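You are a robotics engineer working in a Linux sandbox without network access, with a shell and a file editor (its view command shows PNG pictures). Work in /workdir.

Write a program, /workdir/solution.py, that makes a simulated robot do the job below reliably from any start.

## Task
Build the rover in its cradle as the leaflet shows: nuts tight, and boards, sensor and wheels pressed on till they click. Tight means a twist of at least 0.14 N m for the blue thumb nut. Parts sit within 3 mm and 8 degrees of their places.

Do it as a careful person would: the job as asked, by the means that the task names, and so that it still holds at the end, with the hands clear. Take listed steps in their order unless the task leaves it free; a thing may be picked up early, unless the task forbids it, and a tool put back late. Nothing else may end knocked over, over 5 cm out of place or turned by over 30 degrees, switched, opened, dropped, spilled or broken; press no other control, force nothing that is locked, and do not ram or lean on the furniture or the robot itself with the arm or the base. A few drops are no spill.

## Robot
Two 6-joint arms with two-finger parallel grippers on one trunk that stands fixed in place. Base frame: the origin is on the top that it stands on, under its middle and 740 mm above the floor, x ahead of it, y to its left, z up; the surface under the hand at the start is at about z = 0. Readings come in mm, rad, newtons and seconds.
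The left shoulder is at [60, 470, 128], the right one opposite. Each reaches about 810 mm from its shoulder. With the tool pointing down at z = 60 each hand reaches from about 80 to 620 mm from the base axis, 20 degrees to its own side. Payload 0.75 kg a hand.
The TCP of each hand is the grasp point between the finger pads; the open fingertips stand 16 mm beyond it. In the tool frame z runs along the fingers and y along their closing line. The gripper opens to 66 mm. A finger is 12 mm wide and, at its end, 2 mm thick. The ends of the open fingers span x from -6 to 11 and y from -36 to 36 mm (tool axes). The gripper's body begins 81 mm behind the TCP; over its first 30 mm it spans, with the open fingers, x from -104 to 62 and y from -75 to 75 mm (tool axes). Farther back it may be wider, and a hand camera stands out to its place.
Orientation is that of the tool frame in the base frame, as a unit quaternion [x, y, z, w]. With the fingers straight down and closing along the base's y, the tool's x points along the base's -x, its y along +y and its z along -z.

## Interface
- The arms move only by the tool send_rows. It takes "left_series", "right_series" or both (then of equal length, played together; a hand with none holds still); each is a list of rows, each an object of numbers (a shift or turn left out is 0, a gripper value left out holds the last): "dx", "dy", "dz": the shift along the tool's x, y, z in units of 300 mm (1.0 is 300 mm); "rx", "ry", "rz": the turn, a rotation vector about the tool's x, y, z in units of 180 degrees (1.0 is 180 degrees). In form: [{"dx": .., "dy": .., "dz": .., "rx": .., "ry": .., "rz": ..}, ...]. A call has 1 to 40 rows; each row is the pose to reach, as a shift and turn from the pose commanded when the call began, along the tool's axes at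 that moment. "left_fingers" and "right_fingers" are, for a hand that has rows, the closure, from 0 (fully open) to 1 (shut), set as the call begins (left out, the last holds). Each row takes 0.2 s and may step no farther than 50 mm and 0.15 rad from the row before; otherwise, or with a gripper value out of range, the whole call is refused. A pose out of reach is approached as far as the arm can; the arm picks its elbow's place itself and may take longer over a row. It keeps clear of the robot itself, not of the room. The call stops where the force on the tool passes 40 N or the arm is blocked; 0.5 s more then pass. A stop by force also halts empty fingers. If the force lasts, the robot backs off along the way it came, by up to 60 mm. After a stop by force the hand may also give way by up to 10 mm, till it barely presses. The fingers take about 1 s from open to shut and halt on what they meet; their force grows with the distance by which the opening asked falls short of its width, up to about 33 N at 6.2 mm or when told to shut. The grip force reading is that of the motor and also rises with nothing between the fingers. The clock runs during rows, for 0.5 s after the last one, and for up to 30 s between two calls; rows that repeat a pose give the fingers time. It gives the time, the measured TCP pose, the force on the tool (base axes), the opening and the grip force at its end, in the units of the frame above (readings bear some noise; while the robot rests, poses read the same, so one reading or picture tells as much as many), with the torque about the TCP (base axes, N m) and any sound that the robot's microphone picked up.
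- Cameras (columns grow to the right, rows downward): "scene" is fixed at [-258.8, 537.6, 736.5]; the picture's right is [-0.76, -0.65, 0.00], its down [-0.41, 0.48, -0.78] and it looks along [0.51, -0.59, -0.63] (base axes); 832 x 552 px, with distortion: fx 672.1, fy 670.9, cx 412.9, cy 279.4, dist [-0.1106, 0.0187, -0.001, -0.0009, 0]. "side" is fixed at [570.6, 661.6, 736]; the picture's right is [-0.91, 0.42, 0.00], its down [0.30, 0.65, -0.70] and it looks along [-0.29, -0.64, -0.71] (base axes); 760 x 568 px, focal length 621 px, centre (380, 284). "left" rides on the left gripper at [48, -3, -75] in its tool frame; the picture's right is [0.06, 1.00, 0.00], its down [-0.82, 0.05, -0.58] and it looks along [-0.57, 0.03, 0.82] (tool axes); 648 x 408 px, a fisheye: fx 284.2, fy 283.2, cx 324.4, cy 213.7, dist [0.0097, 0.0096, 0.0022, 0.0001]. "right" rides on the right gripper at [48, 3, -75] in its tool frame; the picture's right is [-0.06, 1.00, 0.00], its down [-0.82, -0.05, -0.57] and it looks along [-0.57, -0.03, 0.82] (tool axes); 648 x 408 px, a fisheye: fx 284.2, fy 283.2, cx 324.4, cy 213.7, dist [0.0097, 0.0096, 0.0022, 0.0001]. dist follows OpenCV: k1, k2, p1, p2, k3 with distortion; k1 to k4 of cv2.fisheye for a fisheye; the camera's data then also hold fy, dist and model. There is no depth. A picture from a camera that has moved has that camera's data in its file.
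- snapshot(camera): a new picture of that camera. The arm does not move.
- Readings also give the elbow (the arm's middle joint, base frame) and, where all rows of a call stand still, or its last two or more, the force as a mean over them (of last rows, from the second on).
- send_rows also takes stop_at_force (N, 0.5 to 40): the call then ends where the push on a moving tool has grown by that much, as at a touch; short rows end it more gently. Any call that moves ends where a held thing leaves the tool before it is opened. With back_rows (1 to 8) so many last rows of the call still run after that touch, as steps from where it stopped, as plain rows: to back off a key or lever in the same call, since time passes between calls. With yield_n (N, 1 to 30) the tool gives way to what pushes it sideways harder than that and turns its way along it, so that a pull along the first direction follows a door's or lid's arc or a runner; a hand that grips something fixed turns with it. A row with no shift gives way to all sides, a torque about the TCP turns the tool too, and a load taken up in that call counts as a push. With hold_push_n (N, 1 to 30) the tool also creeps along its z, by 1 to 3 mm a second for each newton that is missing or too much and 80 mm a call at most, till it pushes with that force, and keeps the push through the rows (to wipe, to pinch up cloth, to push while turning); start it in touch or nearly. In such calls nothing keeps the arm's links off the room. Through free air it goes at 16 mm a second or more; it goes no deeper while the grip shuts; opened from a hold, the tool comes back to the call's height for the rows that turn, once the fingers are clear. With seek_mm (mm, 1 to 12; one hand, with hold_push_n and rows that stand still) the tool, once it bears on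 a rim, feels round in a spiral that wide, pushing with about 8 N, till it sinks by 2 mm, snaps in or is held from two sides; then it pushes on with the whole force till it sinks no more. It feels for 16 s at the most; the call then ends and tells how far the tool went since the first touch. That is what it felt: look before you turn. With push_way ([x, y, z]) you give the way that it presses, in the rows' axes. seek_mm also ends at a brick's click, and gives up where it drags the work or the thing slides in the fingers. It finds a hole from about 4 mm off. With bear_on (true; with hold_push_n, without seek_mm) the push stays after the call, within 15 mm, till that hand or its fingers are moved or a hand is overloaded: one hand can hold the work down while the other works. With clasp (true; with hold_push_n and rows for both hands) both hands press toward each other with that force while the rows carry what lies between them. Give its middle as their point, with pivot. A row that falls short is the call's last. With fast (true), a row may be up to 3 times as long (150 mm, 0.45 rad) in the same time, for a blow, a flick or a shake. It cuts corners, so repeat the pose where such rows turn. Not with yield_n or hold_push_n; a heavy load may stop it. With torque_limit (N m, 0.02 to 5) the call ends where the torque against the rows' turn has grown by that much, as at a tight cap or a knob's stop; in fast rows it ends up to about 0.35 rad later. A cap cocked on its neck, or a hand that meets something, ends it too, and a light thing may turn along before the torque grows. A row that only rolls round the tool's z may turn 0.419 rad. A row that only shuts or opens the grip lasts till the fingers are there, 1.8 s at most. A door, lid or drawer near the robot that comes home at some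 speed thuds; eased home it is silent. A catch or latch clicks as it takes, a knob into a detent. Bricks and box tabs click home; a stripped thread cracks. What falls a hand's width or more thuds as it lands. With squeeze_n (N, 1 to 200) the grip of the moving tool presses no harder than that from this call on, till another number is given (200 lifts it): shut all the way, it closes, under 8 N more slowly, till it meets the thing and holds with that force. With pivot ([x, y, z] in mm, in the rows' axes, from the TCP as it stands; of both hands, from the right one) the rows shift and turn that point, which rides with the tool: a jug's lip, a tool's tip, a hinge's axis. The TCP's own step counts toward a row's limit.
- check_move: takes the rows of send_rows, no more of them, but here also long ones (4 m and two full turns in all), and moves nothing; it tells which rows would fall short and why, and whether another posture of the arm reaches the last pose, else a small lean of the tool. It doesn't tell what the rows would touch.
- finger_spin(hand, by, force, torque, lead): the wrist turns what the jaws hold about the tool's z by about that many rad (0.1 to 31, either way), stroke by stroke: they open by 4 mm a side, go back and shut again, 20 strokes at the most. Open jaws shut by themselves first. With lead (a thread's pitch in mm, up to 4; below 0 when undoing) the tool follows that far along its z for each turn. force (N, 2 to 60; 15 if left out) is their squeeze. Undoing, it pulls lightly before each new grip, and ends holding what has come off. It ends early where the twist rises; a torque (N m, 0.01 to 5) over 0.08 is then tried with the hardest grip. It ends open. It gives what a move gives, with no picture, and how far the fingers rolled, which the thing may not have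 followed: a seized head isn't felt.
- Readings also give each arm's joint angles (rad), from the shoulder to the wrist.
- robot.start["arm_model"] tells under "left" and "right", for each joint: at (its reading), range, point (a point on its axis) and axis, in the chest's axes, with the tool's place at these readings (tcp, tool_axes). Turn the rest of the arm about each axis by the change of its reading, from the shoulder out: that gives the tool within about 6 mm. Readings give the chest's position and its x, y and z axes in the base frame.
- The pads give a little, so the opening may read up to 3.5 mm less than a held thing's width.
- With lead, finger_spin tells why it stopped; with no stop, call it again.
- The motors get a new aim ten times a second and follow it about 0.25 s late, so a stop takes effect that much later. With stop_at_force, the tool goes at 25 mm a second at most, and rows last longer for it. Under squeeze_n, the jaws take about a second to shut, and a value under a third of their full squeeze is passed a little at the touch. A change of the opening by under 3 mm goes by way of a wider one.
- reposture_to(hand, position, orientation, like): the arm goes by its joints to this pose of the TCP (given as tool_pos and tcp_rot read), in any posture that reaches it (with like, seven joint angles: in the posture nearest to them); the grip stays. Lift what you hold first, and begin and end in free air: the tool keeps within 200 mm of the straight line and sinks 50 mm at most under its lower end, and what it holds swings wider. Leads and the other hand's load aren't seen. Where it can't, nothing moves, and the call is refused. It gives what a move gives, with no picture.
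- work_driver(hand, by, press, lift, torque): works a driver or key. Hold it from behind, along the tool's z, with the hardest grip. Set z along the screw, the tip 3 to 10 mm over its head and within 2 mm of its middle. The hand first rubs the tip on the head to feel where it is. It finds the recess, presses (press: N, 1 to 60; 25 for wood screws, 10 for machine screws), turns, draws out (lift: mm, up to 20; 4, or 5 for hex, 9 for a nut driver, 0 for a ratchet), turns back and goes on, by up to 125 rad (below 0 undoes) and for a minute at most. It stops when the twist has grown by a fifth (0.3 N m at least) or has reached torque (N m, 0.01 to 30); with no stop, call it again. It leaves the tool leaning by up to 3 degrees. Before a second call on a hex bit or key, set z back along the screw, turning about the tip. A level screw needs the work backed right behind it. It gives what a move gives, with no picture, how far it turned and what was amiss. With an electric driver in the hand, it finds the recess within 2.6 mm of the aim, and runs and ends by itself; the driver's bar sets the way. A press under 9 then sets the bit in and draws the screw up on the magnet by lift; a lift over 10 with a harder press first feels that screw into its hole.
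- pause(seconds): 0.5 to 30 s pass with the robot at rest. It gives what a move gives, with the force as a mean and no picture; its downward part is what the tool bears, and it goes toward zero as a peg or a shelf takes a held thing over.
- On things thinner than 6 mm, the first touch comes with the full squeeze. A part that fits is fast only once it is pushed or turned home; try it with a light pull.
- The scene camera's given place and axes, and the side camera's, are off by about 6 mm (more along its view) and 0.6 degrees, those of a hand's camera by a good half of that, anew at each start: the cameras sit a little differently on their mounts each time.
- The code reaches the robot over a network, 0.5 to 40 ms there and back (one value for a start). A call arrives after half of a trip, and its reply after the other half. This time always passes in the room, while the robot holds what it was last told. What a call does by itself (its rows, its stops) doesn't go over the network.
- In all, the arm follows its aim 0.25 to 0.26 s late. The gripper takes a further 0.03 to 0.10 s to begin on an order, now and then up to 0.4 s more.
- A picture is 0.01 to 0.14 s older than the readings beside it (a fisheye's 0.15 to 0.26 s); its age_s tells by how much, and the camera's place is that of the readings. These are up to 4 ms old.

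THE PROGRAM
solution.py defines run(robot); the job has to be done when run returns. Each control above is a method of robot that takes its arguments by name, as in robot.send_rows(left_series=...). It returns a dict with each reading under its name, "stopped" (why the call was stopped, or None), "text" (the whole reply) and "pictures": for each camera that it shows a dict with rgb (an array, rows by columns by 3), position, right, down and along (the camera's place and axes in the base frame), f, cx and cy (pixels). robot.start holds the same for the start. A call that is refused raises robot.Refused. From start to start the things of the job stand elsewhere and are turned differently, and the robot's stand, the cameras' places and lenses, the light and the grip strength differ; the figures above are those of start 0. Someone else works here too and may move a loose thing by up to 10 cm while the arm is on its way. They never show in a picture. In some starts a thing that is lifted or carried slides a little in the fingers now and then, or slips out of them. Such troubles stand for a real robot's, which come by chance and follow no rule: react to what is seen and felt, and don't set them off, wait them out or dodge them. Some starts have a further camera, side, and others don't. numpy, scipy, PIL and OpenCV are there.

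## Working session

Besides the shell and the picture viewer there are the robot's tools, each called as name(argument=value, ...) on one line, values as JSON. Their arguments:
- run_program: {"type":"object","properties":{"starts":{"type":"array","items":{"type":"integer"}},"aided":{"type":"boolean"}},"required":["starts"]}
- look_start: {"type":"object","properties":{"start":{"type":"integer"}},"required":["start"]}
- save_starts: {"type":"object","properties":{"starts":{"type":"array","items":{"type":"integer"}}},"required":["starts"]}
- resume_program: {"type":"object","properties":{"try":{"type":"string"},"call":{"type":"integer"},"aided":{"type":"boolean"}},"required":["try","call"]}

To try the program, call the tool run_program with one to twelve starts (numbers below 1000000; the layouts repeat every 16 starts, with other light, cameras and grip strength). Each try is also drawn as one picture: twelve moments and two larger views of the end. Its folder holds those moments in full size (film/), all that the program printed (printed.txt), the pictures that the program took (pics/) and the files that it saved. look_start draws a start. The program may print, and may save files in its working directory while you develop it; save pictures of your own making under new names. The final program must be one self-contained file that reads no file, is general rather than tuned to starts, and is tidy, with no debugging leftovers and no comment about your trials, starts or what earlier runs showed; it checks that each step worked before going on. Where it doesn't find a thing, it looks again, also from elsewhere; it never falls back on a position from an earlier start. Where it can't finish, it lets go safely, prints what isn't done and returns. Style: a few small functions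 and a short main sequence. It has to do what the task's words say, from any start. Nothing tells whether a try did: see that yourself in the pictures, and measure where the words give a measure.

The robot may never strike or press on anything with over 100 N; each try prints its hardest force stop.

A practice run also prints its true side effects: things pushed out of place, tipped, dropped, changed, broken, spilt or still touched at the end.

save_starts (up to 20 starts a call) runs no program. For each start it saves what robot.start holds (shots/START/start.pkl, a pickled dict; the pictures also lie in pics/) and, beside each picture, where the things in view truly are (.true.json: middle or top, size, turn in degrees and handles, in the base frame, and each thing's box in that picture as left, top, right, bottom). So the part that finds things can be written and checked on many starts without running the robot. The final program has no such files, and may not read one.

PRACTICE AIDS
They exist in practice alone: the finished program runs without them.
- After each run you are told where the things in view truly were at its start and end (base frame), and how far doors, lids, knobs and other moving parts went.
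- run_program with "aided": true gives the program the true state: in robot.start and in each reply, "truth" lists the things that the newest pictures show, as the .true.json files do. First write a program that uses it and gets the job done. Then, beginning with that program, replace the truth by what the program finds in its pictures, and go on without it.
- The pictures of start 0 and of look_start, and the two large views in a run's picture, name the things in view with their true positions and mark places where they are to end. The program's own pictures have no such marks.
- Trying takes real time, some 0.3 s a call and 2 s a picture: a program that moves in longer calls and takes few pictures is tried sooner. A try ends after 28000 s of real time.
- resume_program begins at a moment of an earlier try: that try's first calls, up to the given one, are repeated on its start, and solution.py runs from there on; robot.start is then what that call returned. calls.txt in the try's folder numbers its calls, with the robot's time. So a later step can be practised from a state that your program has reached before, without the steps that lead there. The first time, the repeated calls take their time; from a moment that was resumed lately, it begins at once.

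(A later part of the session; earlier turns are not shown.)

```bash
cd /workdir && cat dev/src/7_skills.py
```

```text
# ---------------------------------------------------------------- handling

Z = np.array([0., 0, 1])


def sight(bench, arm, part, widest):
    """Place a loose part by a new picture from close by."""
    view, others = arm.look(), bench.things(part)
    match = view.fit(part.shape, part.pose, doubt((3, 3, 1), (1, 1, 3)), others, widest)
    if match.score < .45:
        raise Setback("it is not where it was")
    part.pose = match.pose


def straddle(bench, arm, part, grip):
    """Line the open fingers up over the part by sight, and lower them around it."""
    bias, over, way = np.zeros(6), grip @ shift(z=-15), (part.pose @ grip)[:3, 2]
    for _ in range(4):
        arm.approach(moved(part.pose @ over, bias), way)
        sight(bench, arm, part, 8)
        bias += (difference(arm.aim, arm.tool) - bias) * .5
        error = difference(inv(part.pose @ over) @ arm.tool, np.eye(4))
        log("pick", error, bias)
        if norm(error[:2]) < 1.3 and norm(error[3:]) < .03:
            break
    arm.move(arm.line(arm.aim @ shift(z=15 - error[2]), 3))


def pick(bench, arm, part, grip):
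    bench.travel(arm, part.pose @ grip @ shift(z=-60))
    sight(bench, arm, part, 16)
    straddle(bench, arm, part, grip)
    arm.open(0)
    log("closed", difference(arm.tool, part.pose @ grip), arm.opening)
    if abs(arm.opening - part.width + 1.5) > 4:
        raise Setback("the fingers missed it")
    slip = difference(inv(arm.tool) @ part.pose, inv(grip)) * (1, 0, 1, 0, 1, 0)
    arm.part, arm.hold = part, moved(inv(grip), slip)
    arm.first_hold = arm.hold
    arm.move(arm.line(shift(z=part.travel + 3) @ arm.aim, 4) + arm.line(arm.aim @ shift(z=-40), 8))


def measure(bench, arm):
    """Place the held part and the rover by one new picture. Gives the part's pose in its seat's frame."""
    part = arm.part
    for _ in range(2):
        view = arm.look()
        held = view.fit(part.shape, arm.tool @ arm.first_hold, doubt((1.5, .7, 1), (1, 2, 1), arm.tool), bench.things(part),
                        start=arm.tool @ arm.hold)
        part.pose = held.pose
        rover = best(view.fit(bench.rover.shape, bench.plate, doubt((2, 2, .7), (.2, .2, .7)), bench.things(bench.rover),
                              widest, bench.rover.pose) for widest in (8, 24))
        miss = difference(inv(rover.pose @ part.seat) @ held.pose, np.eye(4))
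        log("miss", miss, held.score, rover.score, difference(inv(arm.tool) @ held.pose, arm.first_hold))
        if min(held.score, rover.score) > .35:
            bench.rover.pose, arm.hold = rover.pose, inv(arm.tool) @ held.pose
            return miss
        arm.move([])
    raise Setback("it has moved in the fingers" if held.score < rover.score else "the rover is not where it was")


def proud(part, miss):
    """How far the highest corner of a part stands out of its seat."""
    return miss[2] + abs(part.shape.points[:, 1::-1] @ (miss[3], -miss[4])).max()


def centring(bench, part, miss):
    """A small force towards the middle of the seat."""
    return -(bench.plate @ part.seat)[:3, :2] @ np.clip(1.5 * miss[:2], -3, 3)


def insert(bench, arm, way):
    """Line the held part up before its seat by sight, and start it in."""
    part = arm.part

    def mouth():
        return bench.rover.pose @ part.seat @ shift(z=part.travel - 1) @ inv(arm.hold)

    bench.travel(arm, pose(-18 * way) @ mouth())
    measure(bench, arm)
    path = arm.jacobian(arm.aimed)[:3] @ arm.nudge(way)
    drift, bias, arm.sounds = path @ (bench.plate @ part.seat)[:3, :2], np.zeros(6), ""
    for attempt in range(14):
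        arm.approach(moved(pose(-path * (4 if attempt else 7)) @ mouth(), bias), way)
        miss = measure(bench, arm)
        bias = np.clip(bias + (difference(arm.aim, arm.tool) - bias) * max(1 / (1.5 + attempt), .3), -6, 6)
        swing = abs(miss[5]) * part.shape.radii.max() / 2 / len(part.turns)
        if norm(miss[:2] + drift * (miss[2] - part.travel + 1)) + swing < .6 + .08 * attempt:
            arm.move(arm.leg(arm.aimed + arm.nudge(way) * (miss[2] - part.travel + 3.5), 6))
            log("dipped")
            miss = measure(bench, arm)
            if miss[2] > part.travel - 2:
                arm.press(way, 3, .018, centring(bench, part, miss))
                log("shaken")
                miss = measure(bench, arm)
            if miss[2] < part.travel - 2 or arm.sounds:
                return miss
    raise Setback("it does not go in")


def lower(bench, arm, way, miss):
    """Slide a part the rest of the way into its seat, shaking it where it sticks."""
    part = arm.part
    for force in (3, 3, 5, 3, 8, 12):
        last = np.inf
        while 4 < miss[2] < last - 1:
            arm.move(arm.line(pose(way * min(miss[2] - 1, 8)) @ arm.aim, 2))
            last, miss = miss[2], measure(bench, arm)
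        arm.press(way, force, .015, centring(bench, part, miss))
        log("pressed")
        miss = measure(bench, arm)
        if miss[2] < 1.2 and proud(part, miss) < 2:
            return
    raise Setback("it does not go all the way in")


def stroke(bench, arm, nut, angle, squeeze, torque):
    """Take a new grip on a nut on its stud and turn it by the angle. Tells whether the torque was reached first."""
    grip = shift(z=19) @ DOWN @ shift(-1.5)
    arm.move(arm.roll(-angle / 2))
    sight(bench, arm, nut, 8)
    nut.pose = pose(nut.pose[:3, 3], (0, 0, np.arctan2(-arm.aim[1, 0], -arm.aim[0, 0])))
    error = difference(arm.tool, nut.pose @ grip)
    log("regrip", error, nut.pose[:3, 3])
    if norm(error[:3]) > 2.2 or norm(error[3:]) > .06:
        straddle(bench, arm, nut, grip)
    arm.open(0, squeeze)
    reached = arm.twist(angle / 2, torque)
    arm.open(nut.width + 11)
    if reached:
        arm.settle()
    return reached


def tighten(bench, nut):
    arm = bench.nearest(nut.pose)
    bench.travel(arm, arm.facing(nut.pose[:3, 3]) @ shift(z=50) @ DOWN)
    arm.open(nut.width + 11)
    if not any(stroke(bench, arm, nut, 5.4, 20, .12) for _ in range(14)):
        raise Setback("it does not run down")
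    if not any(stroke(bench, arm, nut, 1.2, 200, torque) for torque in (.28, .24, .2)):
        raise Setback("it does not come tight")
    arm.rise(35)


def release(arm):
    arm.open(arm.part.width + NARROW)
    arm.part = None
    arm.rise(35)


def thumb(bench, arm, part):
    """Press on a part with the shut fingertips until it clicks."""
    arm.open(0)
    sight(bench, arm, part, 8)
    arm.approach(pose(apply(part.pose, part.crown) + 3 * Z - apply(arm.tool, FINGERTIP)) @ arm.aim, -Z)
    arm.click(-Z)
    arm.rise(35)


def set_down(bench, arm, T):
    bench.travel(arm, shift(z=15) @ T @ inv(arm.hold))
    arm.move(arm.line(shift(z=(T - arm.tool @ arm.hold)[2, 3] - 4) @ arm.aim, 2))
    arm.ease()
    arm.part.pose = arm.tool @ arm.hold
    release(arm)


def fetch(bench, part):
    """Get the part into a hand that can bring it to its seat, and give that arm."""
    for _ in range(4):
        source, target, *further = plan(bench, part)
        log(part.name, source.arm.name, source.cost, target.cost, len(further), source.pose[:3, 3], rotvec(source.grip @ DOWN) * 57.3)
        part.pose = source.pose
        pick(bench, source.arm, part, source.grip)
        if not further:
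            part.seat = inv(bench.plate) @ target.pose
            return source.arm
        set_down(bench, source.arm, target.pose)
    raise Setback("no arm gets a hold that suits its place")


def confirm(bench, part):
    """See that a part sits in its place, and count it to the rover from now on."""
    arm, place = bench.busy, part.seat @ shift(z=-THREAD * (part.fastening == "thread"))
    arm.open(66)
    view = arm.look()
    rover = view.fit(bench.rover.shape.joined(part.shape, place), bench.rover.pose, doubt(2, .3), (), 8)
    match = view.fit(part.shape, rover.pose @ place, doubt((1.5, 1.5, .8), 2), bench.things(part), 12)
    miss = difference(inv(rover.pose @ place) @ match.pose, np.eye(4))
    log("placed", miss, match.score, rover.score)
    if match.score < .45 or norm(miss[:2]) > 2.5 or proud(part, miss) > 3.5:
        raise Setback("it does not sit in its place")
    bench.loose.remove(part)
    bench.rover.shape = bench.rover.shape.joined(part.shape, place)


def mount(bench, part):
    arm = fetch(bench, part)
    log("SAVE")
    way = -(bench.plate @ part.seat)[:3, 2]
    miss = insert(bench, arm, way)
    if part.fastening != "click":
        lower(bench, arm, way, miss)
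    elif not part.crown:
        arm.click(way)
    release(arm)
    if part.crown and not arm.sounds:
        thumb(bench, arm, part)
    if part.fastening == "click" and "snap" not in arm.sounds:
        raise Setback("it did not click")
    if part.fastening == "thread":
        tighten(bench, part)
    confirm(bench, part)
    log("SAVE")


def let_go(bench):
    """Get the working hand free and clear, laying down what it holds."""
    arm = bench.busy
    if arm:
        arm.settle()
        if arm.part and arm.opening > arm.part.width - 5:
            arm.move(arm.line(pose(15 * (bench.plate @ arm.part.seat)[:3, 2]) @ arm.aim, 3))
            set_down(bench, arm, resting_place(bench, arm))
        else:
            arm.part = None
            arm.open(arm.opening + NARROW)
            arm.rise(35)


def persist(bench, part):
    """Mount a part, looking for it anew after each setback."""
    for attempt in range(5):
        try:
            if attempt or part.pose is None:
                let_go(bench)
                bench.search(part)
            return mount(bench, part)
        except (Setback, bench.robot.Refused) as setback:
            print(f"The {part.name}: {setback}.")
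            log("SETBACK")
    raise Setback(f"the {part.name} could not be mounted")


def run(robot):
    bench = Bench(robot, kit())
    log("BENCH", bench)
    try:
        bench.prepare()
        bench.survey()
        log("SAVE")
        for part in list(bench.loose):
            persist(bench, part)
        print("The rover is built.")
    except (Setback, robot.Refused) as setback:
        print(f"Gave up: {setback}. Not done: {', '.join(part.name for part in bench.loose)}.")
    with suppress(Setback, robot.Refused):
        let_go(bench)
        bench.park(bench.busy or bench.arms[0])
```

```bash
cd /workdir && cat dev/src/4_arm.py
```

```text
# ---------------------------------------------------------------- arms

AXES = np.eye(3)[[2, 1, 1, 2, 1, 2]]
LINKS = np.array([(0, 0, 0), (0, 0, 0), (59.55, 0, 300), (0, 0, 300), (0, 0, 0), (0, 0, 199.75)])
LIMITS = np.array([(-2.9, -1.7, .25, -2.9, .15, -2.98), (2.9, 1.19, 3.0, 2.9, 2.15, 2.98)])
STIFFNESS = np.array([55, 200, 190, 48, 55, 12]) * 1000.    # N mm per rad
REACH = 603
MOUNTS = {"left": pose((48.4, -2.9, -74.3), (-.4903, -.4616, 1.4603)),
          "right": pose((47.8, 2.4, -75.7), (-.4694, -.4981, 1.575))}


class Arm:
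    """One arm, steered by its joints. True angles are the readings plus offsets, which are found by calibration."""

    def __init__(self, robot, side):
        self.robot, self.side, self.name = robot, side, hand_of(side)
        self.shoulder = np.array([60., 470 * side, 128])
        self.signs = np.array([-side, 1, 1, -side, 1, -side])
        self.offsets, self.mount = np.zeros(6), MOUNTS[self.name]
        self.sense, self.sounds = np.zeros(6), ""
        self.part = self.hold = self.first_hold = None

    def frames(self, angles):
        frames = [shift(*self.shoulder)]
        for link, axis, angle in zip(LINKS, AXES, angles):
            frames.append(frames[-1] @ pose(link, axis * angle))
        return frames[1:]

    def forward(self, angles):
        return self.frames(angles)[-1]

    def jacobian(self, angles):
        frames = np.array(self.frames(angles))
        axes = np.einsum("kij,kj->ki", frames[:, :3, :3], AXES)
        return np.c_[np.cross(axes, frames[-1, :3, 3] - frames[:, :3, 3]), axes].T

    def inverse(self, T):
        """Angles for a tool pose. Beyond the arm's reach, the tool leans about its tip."""
        tip = apply(T, (0, 0, 20))
        hand, span = apply(T, -LINKS[5]) - tip, self.shoulder - tip
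        widest = np.arccos(np.clip((span @ span + hand @ hand - REACH ** 2) / (2 * norm(span) * norm(hand)), -1, 1))
        lean = max(np.arccos(unit(hand) @ unit(span)) - widest, 0)
        T = pose(tip, unit(np.cross(hand, span)) * lean) @ pose(-tip) @ T
        wrist, upper, fore = apply(T, -LINKS[5]) - self.shoulder, norm(LINKS[2]), norm(LINKS[3])
        bend = np.arccos(np.clip((wrist @ wrist - upper ** 2 - fore ** 2) / (2 * upper * fore), -1, 1))
        kink, swing = np.arctan2(LINKS[2, 0], LINKS[2, 2]), np.arctan2(wrist[1], wrist[0])
        lift = np.arctan2(norm(wrist[:2]), wrist[2]) - np.arctan2(fore * np.sin(bend), upper + fore * np.cos(bend))
        R = pose(rotvec=(0, -lift - bend, 0)) @ pose(rotvec=(0, 0, -swing)) @ T
        return np.array([swing, lift - kink, bend + kink, np.arctan2(R[1, 2], R[0, 2]), np.arctan2(norm(R[:2, 2]), R[2, 2]),
                         np.arctan2(R[2, 1], -R[2, 0])])

    def allows(self, angles):
        return ((LIMITS[0] < angles - self.offsets) & (angles - self.offsets < LIMITS[1])).all()

    @property
    def tool(self):
        return self.forward(self.reading + self.offsets)

    @property
    def aim(self):
        return self.forward(self.aimed)

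    def order(self, angles, sense):
        """The command that brings the joints to these angles against weight and friction, turning in that sense."""
        fore = 300 * np.sin(angles[1] + angles[2])
        sag = np.array([0, .043 * (306 * np.sin(angles[1] + .2) + fore), .036 * fore, 0, 0, 0])
        friction = np.array([5, 0, 0, 4, 5, 8]) + [0, .65, .85, 0, 0, 0] * sag
        return angles - self.offsets + (friction * sense - sag) / 1000

    def take(self, reply):
        coarse = np.delete(reply[f"{self.name}_joint angles"], 2) * self.signs
        J, rest = self.jacobian(coarse)[:3], reply[f"{self.name}_tool_pos"] - self.forward(coarse)[:3, 3]
        self.reading = coarse + J.T @ np.linalg.solve(J @ J.T + 300 ** 2 * np.eye(3), rest)
        self.force, self.opening = np.array(reply[f"{self.name}_force"]), reply[f"{self.name}_grip_width"]
        self.reply, self.sounds = reply, self.sounds + (reply.get("heard") or "")

    def restart(self, reply):
        """Take up a known command where the arm stands in free air."""
        position, quaternion = reply[f"{self.name}_tool_pos"], reply[f"{self.name}_tcp_rot"]
        self.aimed = self.command = self.inverse(pose(position, Rotation.from_quat(quaternion).as_rotvec()))
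        self.repeat()

    def repeat(self):
        T = self.forward(self.command)
        self.take(self.robot.reposture_to(hand=self.name, position=T[:3, 3].tolist(),
                                          orientation=Rotation.from_matrix(T[:3, :3]).as_quat().tolist(),
                                          like=np.insert(self.command * self.signs, 2, 0).tolist()))

    def settle(self):
        """Take up a known command again after a stop."""
        self.aimed = self.reading + self.offsets
        self.command = self.order(self.aimed, 0)
        self.repeat()

    def series(self, commands):
        steps = [inv(self.forward(self.command)) @ self.forward(q) for q in commands]
        rows = [np.r_[T[:3, 3] / 300, rotvec(T) / np.pi].tolist() for T in steps]
        return {f"{self.name}_series": [dict(zip(("dx", "dy", "dz", "rx", "ry", "rz"), row)) for row in rows]}

    def may_reach(self, T):
        """Whether the robot lets the tool go to T, and a little nearer to its own foot."""
        nearer = pose(4 * unit(self.shoulder * (1, 1, 0) - T[:3, 3])) @ shift(z=-3) @ T
        return "no clear posture" not in self.robot.check_move(**self.series([self.order(self.inverse(nearer), 0)]))["text"]

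    def send(self, commands, **options):
        rows = [self.command]
        for command in commands:
            poses = [self.forward(q) for q in np.linspace(rows[-1], command, 5)]
            steps = np.array([difference(a, b) for a, b in zip(poses, poses[1:])])
            count = int(4 * max(norm(steps[:, :3], axis=1).max() / 42, norm(steps[:, 3:], axis=1).max() / .14)) + 1
            rows += list(np.linspace(rows[-1], command, count + 1)[1:])
        for first in range(1, len(rows), 40):
            self.take(self.robot.send_rows(**self.series(rows[first:first + 40]), **options))
            self.command = rows[first:first + 40][-1]
            if self.reply["stopped"] or "out of reach" in self.reply["text"]:
                self.command, self.aimed = self.reading, self.reading + self.offsets
                raise Setback(f"the {self.name} arm was stopped")

    def roll(self, angle, rows=1):
        return self.leg(np.r_[self.aimed[:5], angle + self.offsets[5]], rows)

    def twist(self, angle, torque):
        """Roll the wrist to this angle, unless that takes more than the torque. Tells whether it did."""
        try:
            self.send(self.roll(angle, 39), torque_limit=torque)
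        except Setback:
            if "torque" not in str(self.reply["stopped"]):
                raise
            return True
        return False

    def leg(self, angles, rows=1):
        """Commands for a straight move of the joints from the last aim to a new one."""
        start, self.aimed = self.aimed, angles
        self.sense = np.where(abs(angles - start) > .001, np.sign(angles - start), np.sign(self.sense) / 2)
        return [self.order(q, self.sense) for q in np.linspace(start, angles, rows + 1)[1:]]

    def line(self, T, step=20):
        """Commands for a straight move of the tool, in steps of so many mm."""
        start = self.aim
        change = difference(T, start)
        count = int(norm(change[:3]) / 20) + 1
        rows = int(norm(change[:3]) / count / step) + 1
        return [q for k in range(count) for q in self.leg(self.inverse(moved(start, change * (k + 1) / count)), rows)]

    def move(self, commands, **options):
        self.send(commands + self.leg(self.aimed, 2), **options)

    def approach(self, T, way):
        """Back off and come to T along the way with every joint running steadily, which repeats to a fraction of a mm."""
        far, near, end = (self.inverse(pose(-way * distance) @ T) for distance in (10, 5, 0))
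        sense = np.where(abs(end - far) > .002, np.sign(end - far), (1, 1, 1, -1, -1, 1))
        run_up = near - sense * np.maximum(sense * (near - far), .008)
        back = self.line(pose(way * (way @ (T[:3, 3] - self.aim[:3, 3]) - 10)) @ self.aim)
        self.move(back + self.leg(run_up) * 2 + self.leg(near, 5) + self.leg(end, 4))

    def open(self, opening, squeeze=200):
        self.send([self.command] * 2, squeeze_n=squeeze, **{f"{self.name}_fingers": float(np.clip(1 - opening / 66, 0, 1))})

    def rise(self, height):
        self.move(self.line(shift(z=height) @ self.aim, 6))

    def facing(self, point):
        """Upright axes at the point, with x leading away from the shoulder."""
        x, y, _ = point - self.shoulder
        return pose(point, (0, 0, np.arctan2(y, x)))

    def gaze(self, point, distance, pitch=0, roll=0, slant=0):
        """The tool pose that has the point in the free half of the camera's picture."""
        axes = self.facing(point) @ turn(x=slant) @ turn(y=pitch) @ turn(z=roll) @ DOWN
        return axes @ pose(apply(turn(y=-18), (0, 0, -distance)) - self.mount[:3, 3])

    def look(self):
        picture = self.robot.snapshot(camera=self.name)["pictures"][self.name]
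        return View(picture, self.tool @ self.mount, [(fingers(round(self.opening)), self.tool)])

    def find_fingers(self):
        """Place the camera on the hand by where the open fingers show in its picture."""
        view = self.look()
        view.blinds = []
        match = best(view.fit(fingers(66), self.tool, doubt(4, .35), (), 24, self.tool @ shift(x, y))
                     for x, y in product((-5, 0, 5), repeat=2))
        if match.score > .5:
            self.mount = inv(match.pose) @ view.camera

    def nudge(self, way):
        """Joint steps for a mm along the way, by the fewest joints, so that the others stay stuck where they are."""
        J = self.jacobian(self.aimed)[:3] * ((0, 1, 0, 0, 0, 0) if abs(way[2]) > .7 else (0, 0, 0, 1, 1, 0))
        step = np.linalg.lstsq(J, way, rcond=None)[0]
        return step / (way @ J @ step)

    def load(self, force):
        """How far the joints must be told beyond where they are to bear on something with this force."""
        return self.jacobian(self.aimed)[:3].T @ force / STIFFNESS

    def ease(self):
        self.aimed, self.sense = self.reading + self.offsets, np.zeros(6)
        self.move([])

    def press(self, way, force, shake, aside=0):
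        """Build up a force on what the tool touches while the wrist shakes by up to so many rad, and ease off again."""
        load = self.load(force * way + aside)
        firm = self.order(self.reading + self.offsets, np.sign(self.nudge(way).round(5)))
        self.send([firm + load * min(k / 10, 1) + shake * np.sin(k / 6) * np.array([0, 0, 0, np.cos(k), np.sin(k), 2 * np.sin(.6 * k)])
                   for k in range(1, 20)])
        self.ease()

    def click(self, way):
        """Push along the way, harder and harder, until something is heard."""
        for _ in range(12):
            if not self.sounds:
                self.send([self.command + self.load(more * way) for more in (.6, 1.2, 1.8, 1.8)])
        self.ease()
```

```bash
cd /workdir && cat dev/src/3_parts.py dev/src/6_plan.py
```

```text
# ---------------------------------------------------------------- the kit

SIDES = (-1, 1)
DOWN = turn(y=180)
FINGERTIP = (3.4, 0, 16.4)
PLATE_HEIGHT = 34
MIDDLE = 11.6
STUDS = (MIDDLE - 58, MIDDLE + 58)
POSTS = list(product((-31, 31), (-16, 16)))
THREAD = 4.9    # how far a nut runs down its stud
ROUND = range(0, 360, 15)


@dataclass(eq=False)
class Part:
    """A part's frame has its origin in the middle of its underside; it goes into its seat along -z."""
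    name: str
    shape: Shape
    colour: str                  # what it is spotted by
    seat: np.ndarray = None      # its place on the chassis
    travel: float = 0            # from the first touch to the seat
    handle: tuple = (0, 0, 0)    # where the fingers hold it, closing along y
    width: float = 0
    pitches: tuple = range(-40, 31, 10)
    turns: tuple = (0,)          # turns about z that leave it the same
    rests: tuple = (np.eye(4),)  # the ways it can lie on the table
    tilt: float = .5             # how many degrees it may be off those
    fastening: str = ""
    crown: tuple = None          # where a fingertip presses it home, if the grip must not
    pose: np.ndarray = None      # where it was last seen

    def grips(self, leans=(0,)):
        flips = (0,) if 180 in self.turns else (0, 180)
        return [shift(*self.handle) @ turn(z=flip) @ turn(y=pitch) @ turn(x=lean) @ DOWN @ shift(-3, 0, -12)
                for pitch, flip, lean in product(self.pitches, flips, leans)]


def pocket(x0, x1, y0, y1, height, wall=2.4):
    y0, y1 = sorted((y0, y1))
    section = np.array([(wall, 0), (0, 0), (0, height - 1.7), (1.15, height), (wall, height)])
    return ([prism("black", section * [s, 1] + [y, 0], x0 - wall, x1 + wall, 0) for s, y in zip(SIDES, (y0, y1))] +
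            [prism("black", (section * [s, 1] + [x, 0])[:, ::-1], y0 - wall, y1 + wall, 1)
             for s, x in zip(SIDES, (x0, x1))])


def chassis():
    outline = np.vstack([[(-63.5, 55), (-86.5, 33.9), (-86.5, -33.9), (-63.5, -55)],
                         arc(80.7, -49.2, 5.8, -90, 90, 5), arc(80.7, 49.2, 5.8, 0, 90, 5)])
    prisms = [prism("red", outline, -4.3, 0), *pocket(-81.85, -63.1, -23.35, 23.35, 4.5),
              *pocket(-22.95, 46.25, -17.6, 17.6, 5.6)]
    for s, x in zip(SIDES, STUDS):
        prisms += [*pocket(6.05, 72.25, s * 32.9, s * 52.2, 6.6, 2.6), box("black", 61.8, 73.9, s * 28.8, s * 31.2, 0, 15.4),
                   rod("vague", x, 0, 2.2, 0, 28.6), rod("steel", x, 0, 2.5, 28.6, 36.5)]
    return Part("chassis", Shape(prisms, 2), "red", rests=(shift(z=PLATE_HEIGHT),))


def motor(side):
    can = np.vstack([arc(0, 11.1, 10, start, 96, 6) for start in (42, 222)])
    shape = Shape([*cushion("yellow", -4.3, 32.5, 9.15, 22.2, 2.2), prism("yellow", oblong(-8, 8, 1.45, 20.75, 1), -11.6, -4.3, 0),
                   prism("steel", can, -27.4, -11.6, 0), prism("black", can, -32.5, -27.4, 0),
                   rod("white", 11.1, 21.6, 2.45, *sorted((side * 9.15, side * 22.8)), 1)], 1)
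    return Part(f"{hand_of(side)} motor", shape, "yellow", shift(39.1, side * 42.5), 6.6, (6, 0, 14), 18.6)


def battery():
    shape = Shape([*cushion("blue", -33.8, 33.8, 16.75, 17.85, 5.2), box("white", -25.1, 25.1, -11.05, 11.05, 17.75, 17.95)], 1.2)
    return Part("battery", shape, "blue", shift(MIDDLE), 5.6, (0, 0, 12), 34, turns=(0, 180))


def sleeve(name, x):
    shape = Shape([rod("white", 0, 0, 6.55, 0, 22.6), rod("hole", 0, 0, 2.95, 22.5, 22.62)], .8)
    return Part(name, shape, "white", shift(x), 36.6, (0, 0, 14), 13, turns=ROUND)


def deck():
    shape = Shape([box("white", -70, 70, -28, 28, 0, 5, 7.4), box("white", 28, 58, -52, 52, 0, 5, 4),
                   *[rod("hole", s * 58, 0, 2.9, 4.9, 5.02) for s in SIDES],
                   *[rod("black", *at, 3.4, 5, 9) for at in POSTS], *[rod("black", *at, 1.36, 9, 13.5) for at in POSTS]])
    return Part("deck", shape, "white", shift(MIDDLE, 0, 22.5), 14, (5, 0, 3.5), 56, tilt=5)


def nut(name, x):
    shape = Shape([rod("blue", 0, 0, 10.75, 4, 13), rod("blue", 0, 0, 6.2, 0, 4), rod("black", 0, 0, 2.5, 12.9, 13.02)], .7)
    return Part(name, shape, "blue", shift(x, 0, 27.5 + THREAD), 4.2, (-1.5, 0, 7.5), 22, turns=ROUND, fastening="thread")


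def sensor():
    shape = Shape([box("orange", -8.9, 9, -22.9, 22.9, 0, 6.2), box("orange", 4.1, 9, -22.9, 22.9, 6.2, 27.9),
                   box("blue", 2.2, 4.1, -22.6, 22.6, 7.2, 27.4), *[rod("steel", s * 13.1, 17, 8, -9.2, 2.2, 0) for s in SIDES],
                   *[rod("vague", s * 13.1, 17, 7, -9.3, -9.2, 0) for s in SIDES]], 1)
    return Part("sensor", shape, "orange", shift(-72.5), 4.5, (2.5, 0, 20), 45.8, fastening="click")


def controller():
    shape = Shape([box("green", -36, 36, -27, 27, 0, 1.6, 2), box("steel", 22.2, 37.6, -7.1, 7.1, 1.6, 8.6),
                   *[box("black", -23.4, 23.4, s * 21.4, s * 27, 1.6, 10) for s in SIDES],
                   *[rod("table", *at, 1.77, 1.5, 1.62) for at in POSTS]], 1.2)
    return Part("controller", shape, "green", shift(MIDDLE, 0, 31.5), 4.5, (0, 0, 6.5), 54, fastening="click")


def shield():
    shape = Shape([box("purple", -30, 30, -27, 27, 8.4, 10, 2), box("black", 7.5, 23.8, -7.9, 7.9, 10, 17.6),
                   *[box("mint", -11.85, 11.85, s * 19.4, s * 26.9, 10, 19.9) for s in SIDES],
                   *[box("vague", -23, 23, s * 22, s * 26, 0, 8.4) for s in SIDES],
                   *[rod("vague", -18, s * 6, 4, 10, 19) for s in SIDES]], 1.2)
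    return Part("shield", shape, "purple", shift(MIDDLE, 0, 35.6), 6, (0, 0, 13), 54, fastening="click", crown=(-1, 0, 10))


def wheel(side):
    shape = Shape([*bevelled("black", arc(0, 0, 28.15), arc(0, 0, 26.8), 0, 19.2, 1.5),
                   rod("yellow", 0, 0, 21.6, -.1, 0), rod("yellow", 0, 0, 21.6, 19.2, 19.3)])
    return Part(f"{hand_of(side)} wheel", shape, "black", shift(60.5, side * 59, 11.1) @ turn(x=-90 * side), 7,
                (4, 0, 9.6), 56, pitches=(-90, -100, -80), turns=ROUND, rests=(shift(z=28) @ turn(x=90),), fastening="click")


def hand_of(side):
    return "left" if side > 0 else "right"


@lru_cache(None)
def fingers(opening):
    half = opening / 2
    return Shape([piece for s in SIDES for piece in (
        prism("black", oblong(-18.1, 16.5, s * (half + 4.9), s * (half + 26)), -29.6, 16.4,
              top=oblong(-1.6, 8.4, s * (half + .4), s * (half + 2.3))),
        box("vague", -32, 24, s * (half + 4.9), s * (half + 36), -90, -29.6))], 1)


@lru_cache(None)
def hand_points(opening):
    """Points on the fingers, and on the rest of the hand."""
    body = [box("black", x0, x1, y0, y1, -111, -81) for x0, x1 in ((-104, -50), (0, 62)) for y0, y1 in ((-75, -25), (25, 75))]
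    behind = [box("black", -125, 62, -25, 25, -150, -81), box("black", -35, 35, -35, 35, -235, -111)]
    solid = [(1, low, high) for _, low, high in fingers(opening).prisms]
    return Shape(solid, 3).points, Shape(body + behind, 12).points


def furniture():
    """The pole and the feet of the arms."""
    return Shape([rod("black", 0, 0, 53, 0, 50), prism("black", arc(0, 0, 42), 50, 100, top=arc(-5, 0, 33)),
                  prism("black", arc(-10, 0, 25), 100, 500, top=arc(-140, 0, 25)),
                  *[rod("black", 60, s * 470, *size) for s in SIDES for size in ((100, 0, 95), (50, 95, 160))]], 50)


def cradle():
    return Shape([box("wood", -100, 100, -50, 50, -36, -29), box("wood", -58, 24, -77, 77, -36, -29),
                  box("wood", -93, 93, -20, 20, -36, 0), *[box("wood", x, x + 14, -62, 62, -36, 2) for x in (-46, 9)]], 50)


def leaflet():
    return Part("leaflet", Shape([prism("white", np.array([(0, 0), (0, 8), (265, 180), (265, 172)]), -210, 210, 1)], 6), "white")


def kit():
    """The parts in the leaflet's order."""
    ends = list(zip(("front", "rear"), STUDS))
    return [*map(motor, SIDES), battery(), *[sleeve(f"{end} sleeve", x) for end, x in ends], deck(),
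            *[nut(f"{end} nut", x) for end, x in ends], sensor(), controller(), shield(), *map(wheel, SIDES)]


# ---------------------------------------------------------------- planning

WIDE, NARROW = 14, 6    # how much the fingers open to take a part, and to leave it


@dataclass
class Hold:
    """An arm's grip (the tool's pose in the part's frame) on a part that has a certain pose."""
    arm: Arm
    grip: np.ndarray
    pose: np.ndarray
    cost: float

    @cached_property
    def allowed(self):
        return self.arm.may_reach(self.pose @ self.grip)


def total(route):
    return sum(hold.cost for hold in route)


def awkwardness(bench, arm, part, T, slack):
    """How unwelcome it is to hold the part with the tool at T, and to open the fingers by the slack there."""
    slant, raised = np.degrees(np.arccos(np.clip(-T[2, 2], -1, 1))), shift(z=part.travel) @ T
    if slant > 56:
        return np.inf
    angles = arm.inverse(raised)
    lean = np.degrees(norm(difference(arm.forward(angles), raised)[3:]))
    if lean > 3 or not arm.allows(angles) or not arm.allows(arm.inverse(T)):
        return np.inf
    (shut, body), (spread, _) = (hand_points(min(round(part.width) + more, 66)) for more in (0, slack))
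    near = bench.clearance(apply(T, np.vstack([shut, spread])), part, 12)
    far = min(bench.clearance(apply(shift(z=lift) @ T, body), part, 40) for lift in (0, 60, 120))
    if near < -1 or far < 5:
        return np.inf
    return (slant / 12) ** 2 + 2 * lean + 30 / (near + 2) + 120 / far + (angles[2] - .19) ** -2 + (angles[5] / 2.8) ** 8


def holds(bench, part, T, takes, slack=WIDE):
    """For each take (an arm and a grip), the possible holds at all poses of the part that are like T, the best first."""
    likes = [T @ turn(z=angle) for angle in part.turns]
    groups = [[Hold(arm, grip, like, awkwardness(bench, arm, part, like @ grip, slack)) for like in likes] for arm, grip in takes]
    return [sorted((hold for hold in group if hold.cost < np.inf), key=lambda hold: hold.cost) for group in groups]


def carries(sources, targets):
    """The pairs of holds that share a take, the best first."""
    return sorted(([start, ends[0]] for starts, ends in zip(sources, targets) if ends for start in starts), key=total)


def free_spots(bench, part):
    """Places on the table with room for the part, nearest to both arms first."""
    size = norm(part.shape.points[:, :2], axis=1).max() + 20
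    disc = np.vstack([np.c_[arc(0, 0, radius), np.zeros(24)] for radius in np.arange(size, 0, -8)])
    spots = [(x, y) for x in range(100, 460, 40) for y in range(-340, 341, 40)
             if bench.clearance(disc + (x, y, 10), part) > 10 and any(view.bare(disc + (x, y, 0)) for view in bench.overview)]
    return sorted(spots, key=lambda spot: max(norm(arm.shoulder[:2] - spot) for arm in bench.arms))


def resting_place(bench, arm):
    """A pose in which the arm can lay down what it holds."""
    part = arm.part
    stops = [shift(*spot) @ turn(z=yaw) @ part.rests[0] for spot in free_spots(bench, part)[:20] for yaw in range(0, 360, 90)]
    options = [hold for stop in stops for hold in holds(bench, part, stop, [(arm, inv(arm.hold))])[0]]
    if not options:
        raise Setback("there is no place to lay it down")
    return min(options, key=lambda hold: hold.cost).pose


def relays(bench, part, takes, targets):
    """Routes by way of a free place, to which a grip that leans aside will do."""
    rough = holds(bench, part, part.pose, product(bench.arms, part.grips(range(-30, 31, 10))))
    sources = sorted((hold for group in rough for hold in group), key=lambda hold: hold.cost)
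    sources = list(islice((hold for hold in sources if hold.allowed), 4))
    spots = free_spots(bench, part)
    for spot, yaw in product(spots[:4] + spots[4::8], range(0, 360 // len(part.turns), 45)):
        stop = shift(*spot) @ turn(z=yaw) @ part.rests[0]
        there = carries([[hold] for hold in sources], holds(bench, part, stop, [(hold.arm, hold.grip) for hold in sources]))
        if there:
            yield from (there[0] + onward for onward in carries(holds(bench, part, stop, takes), targets)[:1])


def plan(bench, part):
    """The holds that bring the part to its seat: two, or four by way of a free place."""
    for arm in bench.arms:
        arm.open(part.width + WIDE)
    takes = list(product(bench.arms, part.grips()))
    targets = holds(bench, part, bench.plate @ part.seat, takes, NARROW)
    direct = carries(holds(bench, part, part.pose, takes), targets)
    routes = list(islice((route for route in direct if route[0].allowed), 1))
    if not routes or total(routes[0]) > 45:
        routes += relays(bench, part, takes, targets)
    if not routes:
        raise Setback("no arm can bring it to its place")
    return min(routes, key=total)
```

```bash
cd /workdir && cat dev/src/5_bench.py; cat dev/dbg.py; cat dev/rep.sh dev/build.sh; cat dev/ed.py
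```

```text
# ---------------------------------------------------------------- the bench

TRAVEL_HEIGHT = 140
FURNITURE, CRADLE = furniture(), cradle()
SURVEY = [(210, 55), (210, 110), (210, 5), (440, 15), (470, 52), (450, 88)]    # distance and bearing from a shoulder
CALIBRATION = [(420, -35), (300, -15, 0, 30), (260, -15, 90), (240, -30, 160), (260, 0, 20), (260, -15, -90),
               (300, -15, -20, -30), (250, -30)]


def calibrate(arms, sightings):
    """Set the arms' joint offsets and camera mounts so that all sightings of the chassis agree. Gives its pose."""
    mounts, (_, _, first, _) = [arm.mount for arm in arms], sightings[0]
    yaw = np.arctan2(first.pose[1, 0], first.pose[0, 0])
    weights = [np.linalg.cholesky(inv(inv(match.information) + inv(doubt(.8, .25)))).T for _, _, match, _ in sightings]
    spread = np.tile(np.repeat([.05, .05, .6, .006], 3), 2)

    def adopt(x):
        for arm, mount, own in zip(arms, mounts, x[3:].reshape(2, 12)):
            arm.offsets, arm.mount = own[:6], pose(own[6:9], own[9:]) @ mount
        return pose((*first.pose[:2, 3] + x[:2], PLATE_HEIGHT), (0, 0, yaw + x[2]))

    def errors(x):
        plate = adopt(x)
        return np.concatenate([x[3:] / spread] + [
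            weight @ difference(arm.forward(reading + arm.offsets) @ arm.mount @ inv(camera) @ match.pose, plate)
            for (arm, reading, match, camera), weight in zip(sightings, weights)])

    solution = least_squares(errors, np.zeros(27), loss="soft_l1", x_scale="jac")
    if np.median(abs(solution.fun)) > 1.5:
        raise Setback("the views of the chassis do not agree")
    return adopt(solution.x)


class Bench:
    """What is known of the work place, and the ways to move about in it."""

    def __init__(self, robot, parts):
        self.robot, self.loose = robot, list(parts)
        self.rover, self.leaflet = chassis(), leaflet()
        self.arms = [Arm(robot, side) for side in SIDES]
        self.busy, self.plate, self.overview = None, None, []

    def things(self, but=None):
        return [(FURNITURE, np.eye(4))] + [(part.shape, part.pose) for part in (self.rover, self.leaflet, *self.loose)
                                           if part.pose is not None and part is not but]

    def nearest(self, T):
        return min(self.arms, key=lambda arm: norm(arm.shoulder - T[:3, 3]))

    def clearance(self, points, but=None, most=60):
        cradles = [] if self.plate is None else [(CRADLE, self.plate)]
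        return min(points[:, 2].min() + 2, *(shape.gap(T, points, most) for shape, T in cradles + self.things(but)))

    def room(self, arm, route, most=30):
        """The least clearance of the hand and its load along a route through joint angles."""
        points = np.vstack(hand_points(66))[::3]
        if arm.part:
            points = np.vstack([points, apply(arm.hold, arm.part.shape.points[::5])])
        return min(self.clearance(apply(arm.forward(q), points), arm.part, most)
                   for a, b in zip(route, route[1:]) for q in np.linspace(a, b, 2 + int(abs(a - b).max() / .1))[1:])

    def travel(self, arm, T):
        """Take the tool up, across and down to T, with the other arm out of the way."""
        if self.busy not in (arm, None):
            self.park(self.busy)
        self.busy = arm
        rise, fall = (shift(z=max(TRAVEL_HEIGHT - U[2, 3], 0)) @ U for U in (arm.aim, T))
        first, last = arm.inverse(rise), arm.inverse(fall)
        routes = [first, last], [first, *[np.r_[q[0], -.35, 1.95, 0, 1.54, q[5]] for q in (first, last)], last]
        rooms = [self.room(arm, route) for route in routes]
        pace = 1 if max(rooms) >= 30 else 30
        arm.move(arm.line(rise) + [q for angles in routes[np.argmax(rooms)][1:] for q in arm.leg(angles, pace)] +
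                 arm.leg(last, 2) + arm.line(T))

    def park(self, arm):
        self.travel(arm, shift(300, arm.side * 420, 220) @ DOWN)
        self.busy = None

    def look_from(self, arm, poses):
        """A view from the first of the tool poses that is safe, or else from where the hand is."""
        for angles in map(arm.inverse, poses):
            if arm.allows(angles) and self.room(arm, [angles] * 2, 60) >= 60:
                self.travel(arm, arm.forward(angles))
                break
        return arm.look()

    def look_at(self, arm, point, roll=0):
        stands = (310, 5), (310, -5), (330, -15), (380, -25), (420, -35)
        return self.look_from(arm, [arm.gaze(point, *stand, roll) for stand in stands])

    def views(self, askew=0):
        for arm, (distance, bearing) in product(self.arms, SURVEY):
            point = apply(pose(arm.shoulder) @ turn(z=-arm.side * (bearing + askew)), (distance, 0, -arm.shoulder[2]))
            yield self.look_at(arm, point, 4 * askew)

    def prepare(self):
        """Find the chassis, and calibrate both arms on it."""
        for arm in self.arms:
            arm.restart(self.robot.start)
            self.park(arm)
            arm.find_fingers()
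        matches = (best(view.find(self.rover, (), doubt(20, 5))) for askew in (0, 15) for view in self.views(askew))
        found = next((match.pose for match in matches if match.score > .5), None)
        if found is None:
            raise Setback("the chassis was not found")
        sightings = []
        for arm, stand in product(self.arms, CALIBRATION):
            view = self.look_from(arm, [arm.gaze(found[:3, 3], *stand)])
            match = best(view.find(self.rover, (), doubt(20, 5)))
            if match.score > .5:
                sightings.append((arm, arm.reading, match, view.camera))
        self.plate = self.rover.pose = calibrate(self.arms, sightings)
        for arm in self.arms:
            arm.aimed = arm.aimed + arm.offsets

    def survey(self):
        """Find the leaflet and the loose parts."""
        self.overview = views = list(self.views())
        places = [shift(x, y) for x in range(300, 700, 20) for y in range(-300, 301, 30)]
        self.leaflet.pose = best(view.refine(self.leaflet, [view.likeness(self.leaflet, T, ()) for T in places], (),
                                             doubt((20, 20, 1), (.2, .2, 5))) for view in views[4::6]).pose
        self.spot(self.loose, views)

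    def spot(self, parts, views):
        """Give each of the parts the best match in the views that no other part has."""
        others = self.things()
        matches = [(match, part) for part in parts for view in views
                   for match in view.find(part, others, doubt((8, 8, 1 + part.tilt), (part.tilt, part.tilt, 10)))
                   if match.score > .4]
        for match, part in sorted(matches, key=lambda pair: -pair[0].score):
            taken = any(norm((other.pose - match.pose)[:2, 3]) < 20 for other in self.loose if other.pose is not None)
            side = apply(inv(self.plate), match.pose[:3, 3])[1] * part.seat[1, 3]
            if part.pose is None and not taken and (side >= 0 or len(parts) == 1):
                part.pose = match.pose
                if (self.plate @ part.seat)[:3, 2] @ part.pose[:3, 2] < -.5:
                    part.pose = part.pose @ shift(z=19.2) @ turn(y=180)

    def search(self, part):
        """Find a part anew: where it was, around there, or anywhere on the table."""
        last, part.pose = part.pose, None
        if last is not None:
            views = [self.look_at(self.nearest(last), last[:3, 3] * (1, 1, 0), roll) for roll in (-60, 60)]
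            match = best(view.refine(part, [Match(last, 1)], self.things(), doubt((4, 4, 1.5), 2)) for view in views)
            if match.score > .7:
                part.pose = match.pose
            else:
                self.spot([part], views)
        for askew in (0, 15, -15):
            if part.pose is None:
                self.spot([part], list(self.views(askew)))
        if part.pose is None:
            raise Setback("it is nowhere to be seen")


import os,sys,time,pickle
os.environ['OMP_NUM_THREADS']='1'; os.environ['OPENBLAS_NUM_THREADS']='1'
import rover
from rover import *
np.set_printoptions(suppress=True,precision=2,linewidth=200)
LOOKS=[]; 
_look=Arm.look
def look(self):
    v=_look(self); v.n=len(LOOKS)
    LOOKS.append(dict(hand=self.name,reading=self.reading,opening=self.opening,camera=v.camera,tool=self.tool,call=self.robot.n,truth=self.robot.truth,picture={k:x for k,x in v.picture.items() if k!='rgb'}))
    return v
Arm.look=look
class Spy:
    def __init__(s,r): s.r=r; s.start=r.start; s.Refused=r.Refused; s.n=0; s.truth=r.start.get('truth'); s.t=0
    def __getattr__(s,name):
        def f(**k):
            o=getattr(s.r,name)(**k); s.n+=1; s.truth=o.get('truth') or s.truth; s.t=o.get('time_s',s.t)
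            extra={k:v for k,v in o.items() if not k.startswith(('left_','right_','chest','text','time_s','pictures','truth','stops so','stopped in')) and 'allow a turn' not in k and v is not None}
            if extra and name not in('snapshot','check_move'): print('  !',s.n,name,extra)
            return o
        return f
import glob,json
from lib import sheet,up
def load(run):
    L=pickle.load(open(f'/workdir/runs/{run}/looks.pkl','rb')); F=sorted((f for f in glob.glob(f'/workdir/runs/{run}/pics/*.png') if '/000_' not in f and f.endswith(('left.png','right.png'))),key=lambda f:int(os.path.basename(f).split('_')[0]))
    for l,f in zip(L,F[-len(L):]): l['file']=f
    return L
def picture(l): return dict(l['picture'],rgb=cv2.imread(l['file'])[...,::-1])
def view_of(l,arm=None):
    if arm: arm.reading=l['reading']; tool=arm.tool; cam=tool@arm.mount
    else: tool,cam=l['tool'],l['camera']
    return View(picture(l),cam,[(fingers(round(l['opening'])),tool)])
def draw(v,items,k=1,crop=None,others=(),gamma=.75,at=None):
    im=up((255*(v.picture['rgb']/255)**gamma).astype('uint8'),k); allp=[]
    for i,(sh,T) in enumerate(items):
        w,px,n,st=v.outline(sh,T,[x for j,x in enumerate(items) if j!=i]+list(others))
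        if not len(w): continue
        off,cl=v.edge_offsets(px,n,st,2); allp.append(px)
        for p,o,c in zip(px,off,cl): cv2.circle(im,tuple(int(round(16*((x+.5)*k-.5))) for x in p),8,(0,255,0) if abs(o)<1 and c>.2 else (255,0,255),-1,cv2.LINE_AA,4)
    if crop:
        c=at if at is not None else (allp[0].min(0)+allp[0].max(0))/2 if allp else v.centre
        im=cv2.getRectSubPix(im,(int(crop[0]*k),int(crop[1]*k)),(float(round(c[0]*k))+.5,float(round(c[1]*k))+.5))
    return im
import lay
def offline(run,first=12):
    L=load(run); arms=[Arm(None,s) for s in SIDES]; A={a.name:a for a in arms}; S=[]
    for a in arms:
        ms=[]
        for l in [l for l in L if l['hand']==a.name][:3]:
            v=view_of(l,a); v.blinds=[]; m=v.fit(fingers(66),a.tool,doubt(4,.35),(),24); m.pose=inv(m.pose)@v.camera; ms.append(m)
        a.mount=best(ms).pose; print(a.name,[(round(float(m.score),2),inv(m.pose)[:3,3].round(1).tolist()) for m in ms])
    for l in L[first:]:
        a=A[l['hand']]; v=view_of(l,a); m=best(v.find(chassis(),(),doubt(20,5)))
        print(round(m.score,2),end=' ')
        if m.score>.5: S.append((a,l['reading'],m,v.camera))
    C=calibrate(arms,S); print('\nchassis',C[:3,3],rotvec(C)[2]*57.3,[np.degrees(a.offsets) for a in arms])
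    r=np.array([difference(a.forward(q+a.offsets)@a.mount@inv(c)@m.pose,C) for a,q,m,c in S])*[1,1,1,57,57,57]; print('res',r.std(0),[inv(a.mount)[:3,3] for a in arms])
    return L,A,C
STATE={}
def fmt(x):
    if isinstance(x,np.ndarray):
        if x.shape==(6,): x=x*[1,1,1,57.3,57.3,57.3]
        return '['+' '.join(f'{v:.1f}' for v in x.ravel())+']'
    return f'{x:.2f}' if isinstance(x,float) else str(x)
def log(*a):
    if not isinstance(a[0],str): a=('',*a)
    if a[0]=='BENCH': STATE['b']=a[1]; return
    b=STATE.get('b'); r=b.robot if b else None
    if a[0]=='SETBACK' and r.truth: print('   truth',[(t['name'][-8:],*map(int,t['centre']),t['tilt']) for t in r.truth])
    if a[0] in ('SAVE','SETBACK') and r:
        for o in (b,*b.arms): o.robot=None
        pickle.dump(b,open(f'state{r.n}.pkl','wb'))
        for o in (b,*b.arms): o.robot=r
    print(f'{r.n}/{len(LOOKS)-1}' if r else '',*map(fmt,a),*([f't={r.t:.0f}'] if a[0]=='SAVE' else []))
rover.log=log
_fit=View.fit
def fit(self,shape,*a,**k):
    m=_fit(self,shape,*a,**k)
    if hasattr(self,'n') and sys._getframe(1).f_code.co_name!='refine': LOOKS[self.n].setdefault('fits',[]).append((shape,m.pose,m.score))
    return m
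View.fit=fit
def session(robot,body,state=None):
    sys.stdout=open("log.txt","w",buffering=1); robot=Spy(robot); t=time.time()
    if state:
        b=pickle.load(open(f'/workdir/runs/{state[0]}/state{state[1]}.pkl','rb')); robot.n=state[1]
        for o in (b,*b.arms): o.robot=robot
    else: b=Bench(robot,kit())
    STATE['b']=b
    try: body(b)
    except Exception:
        import traceback; traceback.print_exc(file=sys.stdout,limit=-3)
    finally: pickle.dump(LOOKS,open('looks.pkl','wb')); print('real',round(time.time()-t),'cpu',round(time.process_time()))
def show(run,idx,k=1,crop=None,n=3,lines=True):
    L=load(run); ims=[]
    for i in idx:
        v=view_of(L[i]); last={id(s):(s,T) for s,T,_ in sorted(L[i].get('fits',[]),key=lambda f:f[2])}
        im=np.ascontiguousarray(draw(v,list(last.values()) if lines else [],k,crop,at=v.centre-[0,35])); cv2.putText(im,str(i),(3,14),0,.5,(255,255,0)); ims.append(im)
    sheet(ims,n)

def _getstate(v): return dict(picture=v.picture,camera=v.camera,blinds=v.blinds)
def _setstate(v,d): v.__init__(d['picture'],d['camera'],d['blinds'])
View.__getstate__=_getstate; View.__setstate__=_setstate
def whole(robot): session(robot,lambda b: rover.run(b.robot))
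def onward(robot,state,first=None):
    def body(b):
        if first: first(b)
        for p in list(b.loose): persist(b,p)
    session(robot,body,state)
#!/bin/sh
# short report of a batch
for d in /workdir/runs/$1_start*; do echo "== $(basename $d) placed $(grep -c placed $d/log.txt) $(grep SAVE $d/log.txt | tail -1 | cut -d' ' -f3) $(tail -1 $d/log.txt)"; grep -E "^The |^Gave|Error|  ! " $d/log.txt | grep -vE "'heard': 'snap'}|torque" | cut -c1-${2:-150} | uniq -c | head -${3:-8}; done
#!/bin/sh
cd /workdir/dev; cat src/*.py > rover.py
python3 chk.py rover.py
import os
def sub(p,*pairs):
    p='/workdir/dev/src/'+[f for f in os.listdir('/workdir/dev/src') if f.startswith(str(p))][0]; s=open(p).read()
    for a,b in zip(pairs[::2],pairs[1::2]):
        assert s.count(a)==1,(a,s.count(a)); s=s.replace(a,b)
    open(p,'w').write(s); os.system('/workdir/dev/build.sh')
def between(p,a,b,new):
    p='/workdir/dev/src/'+[f for f in os.listdir('/workdir/dev/src') if f.startswith(str(p))][0]; s=open(p).read()
    i=s.index(a); j=s.index(b,i+1) if b else len(s)
    open(p,'w').write(s[:i]+new+s[j:]); os.system('/workdir/dev/build.sh')
```

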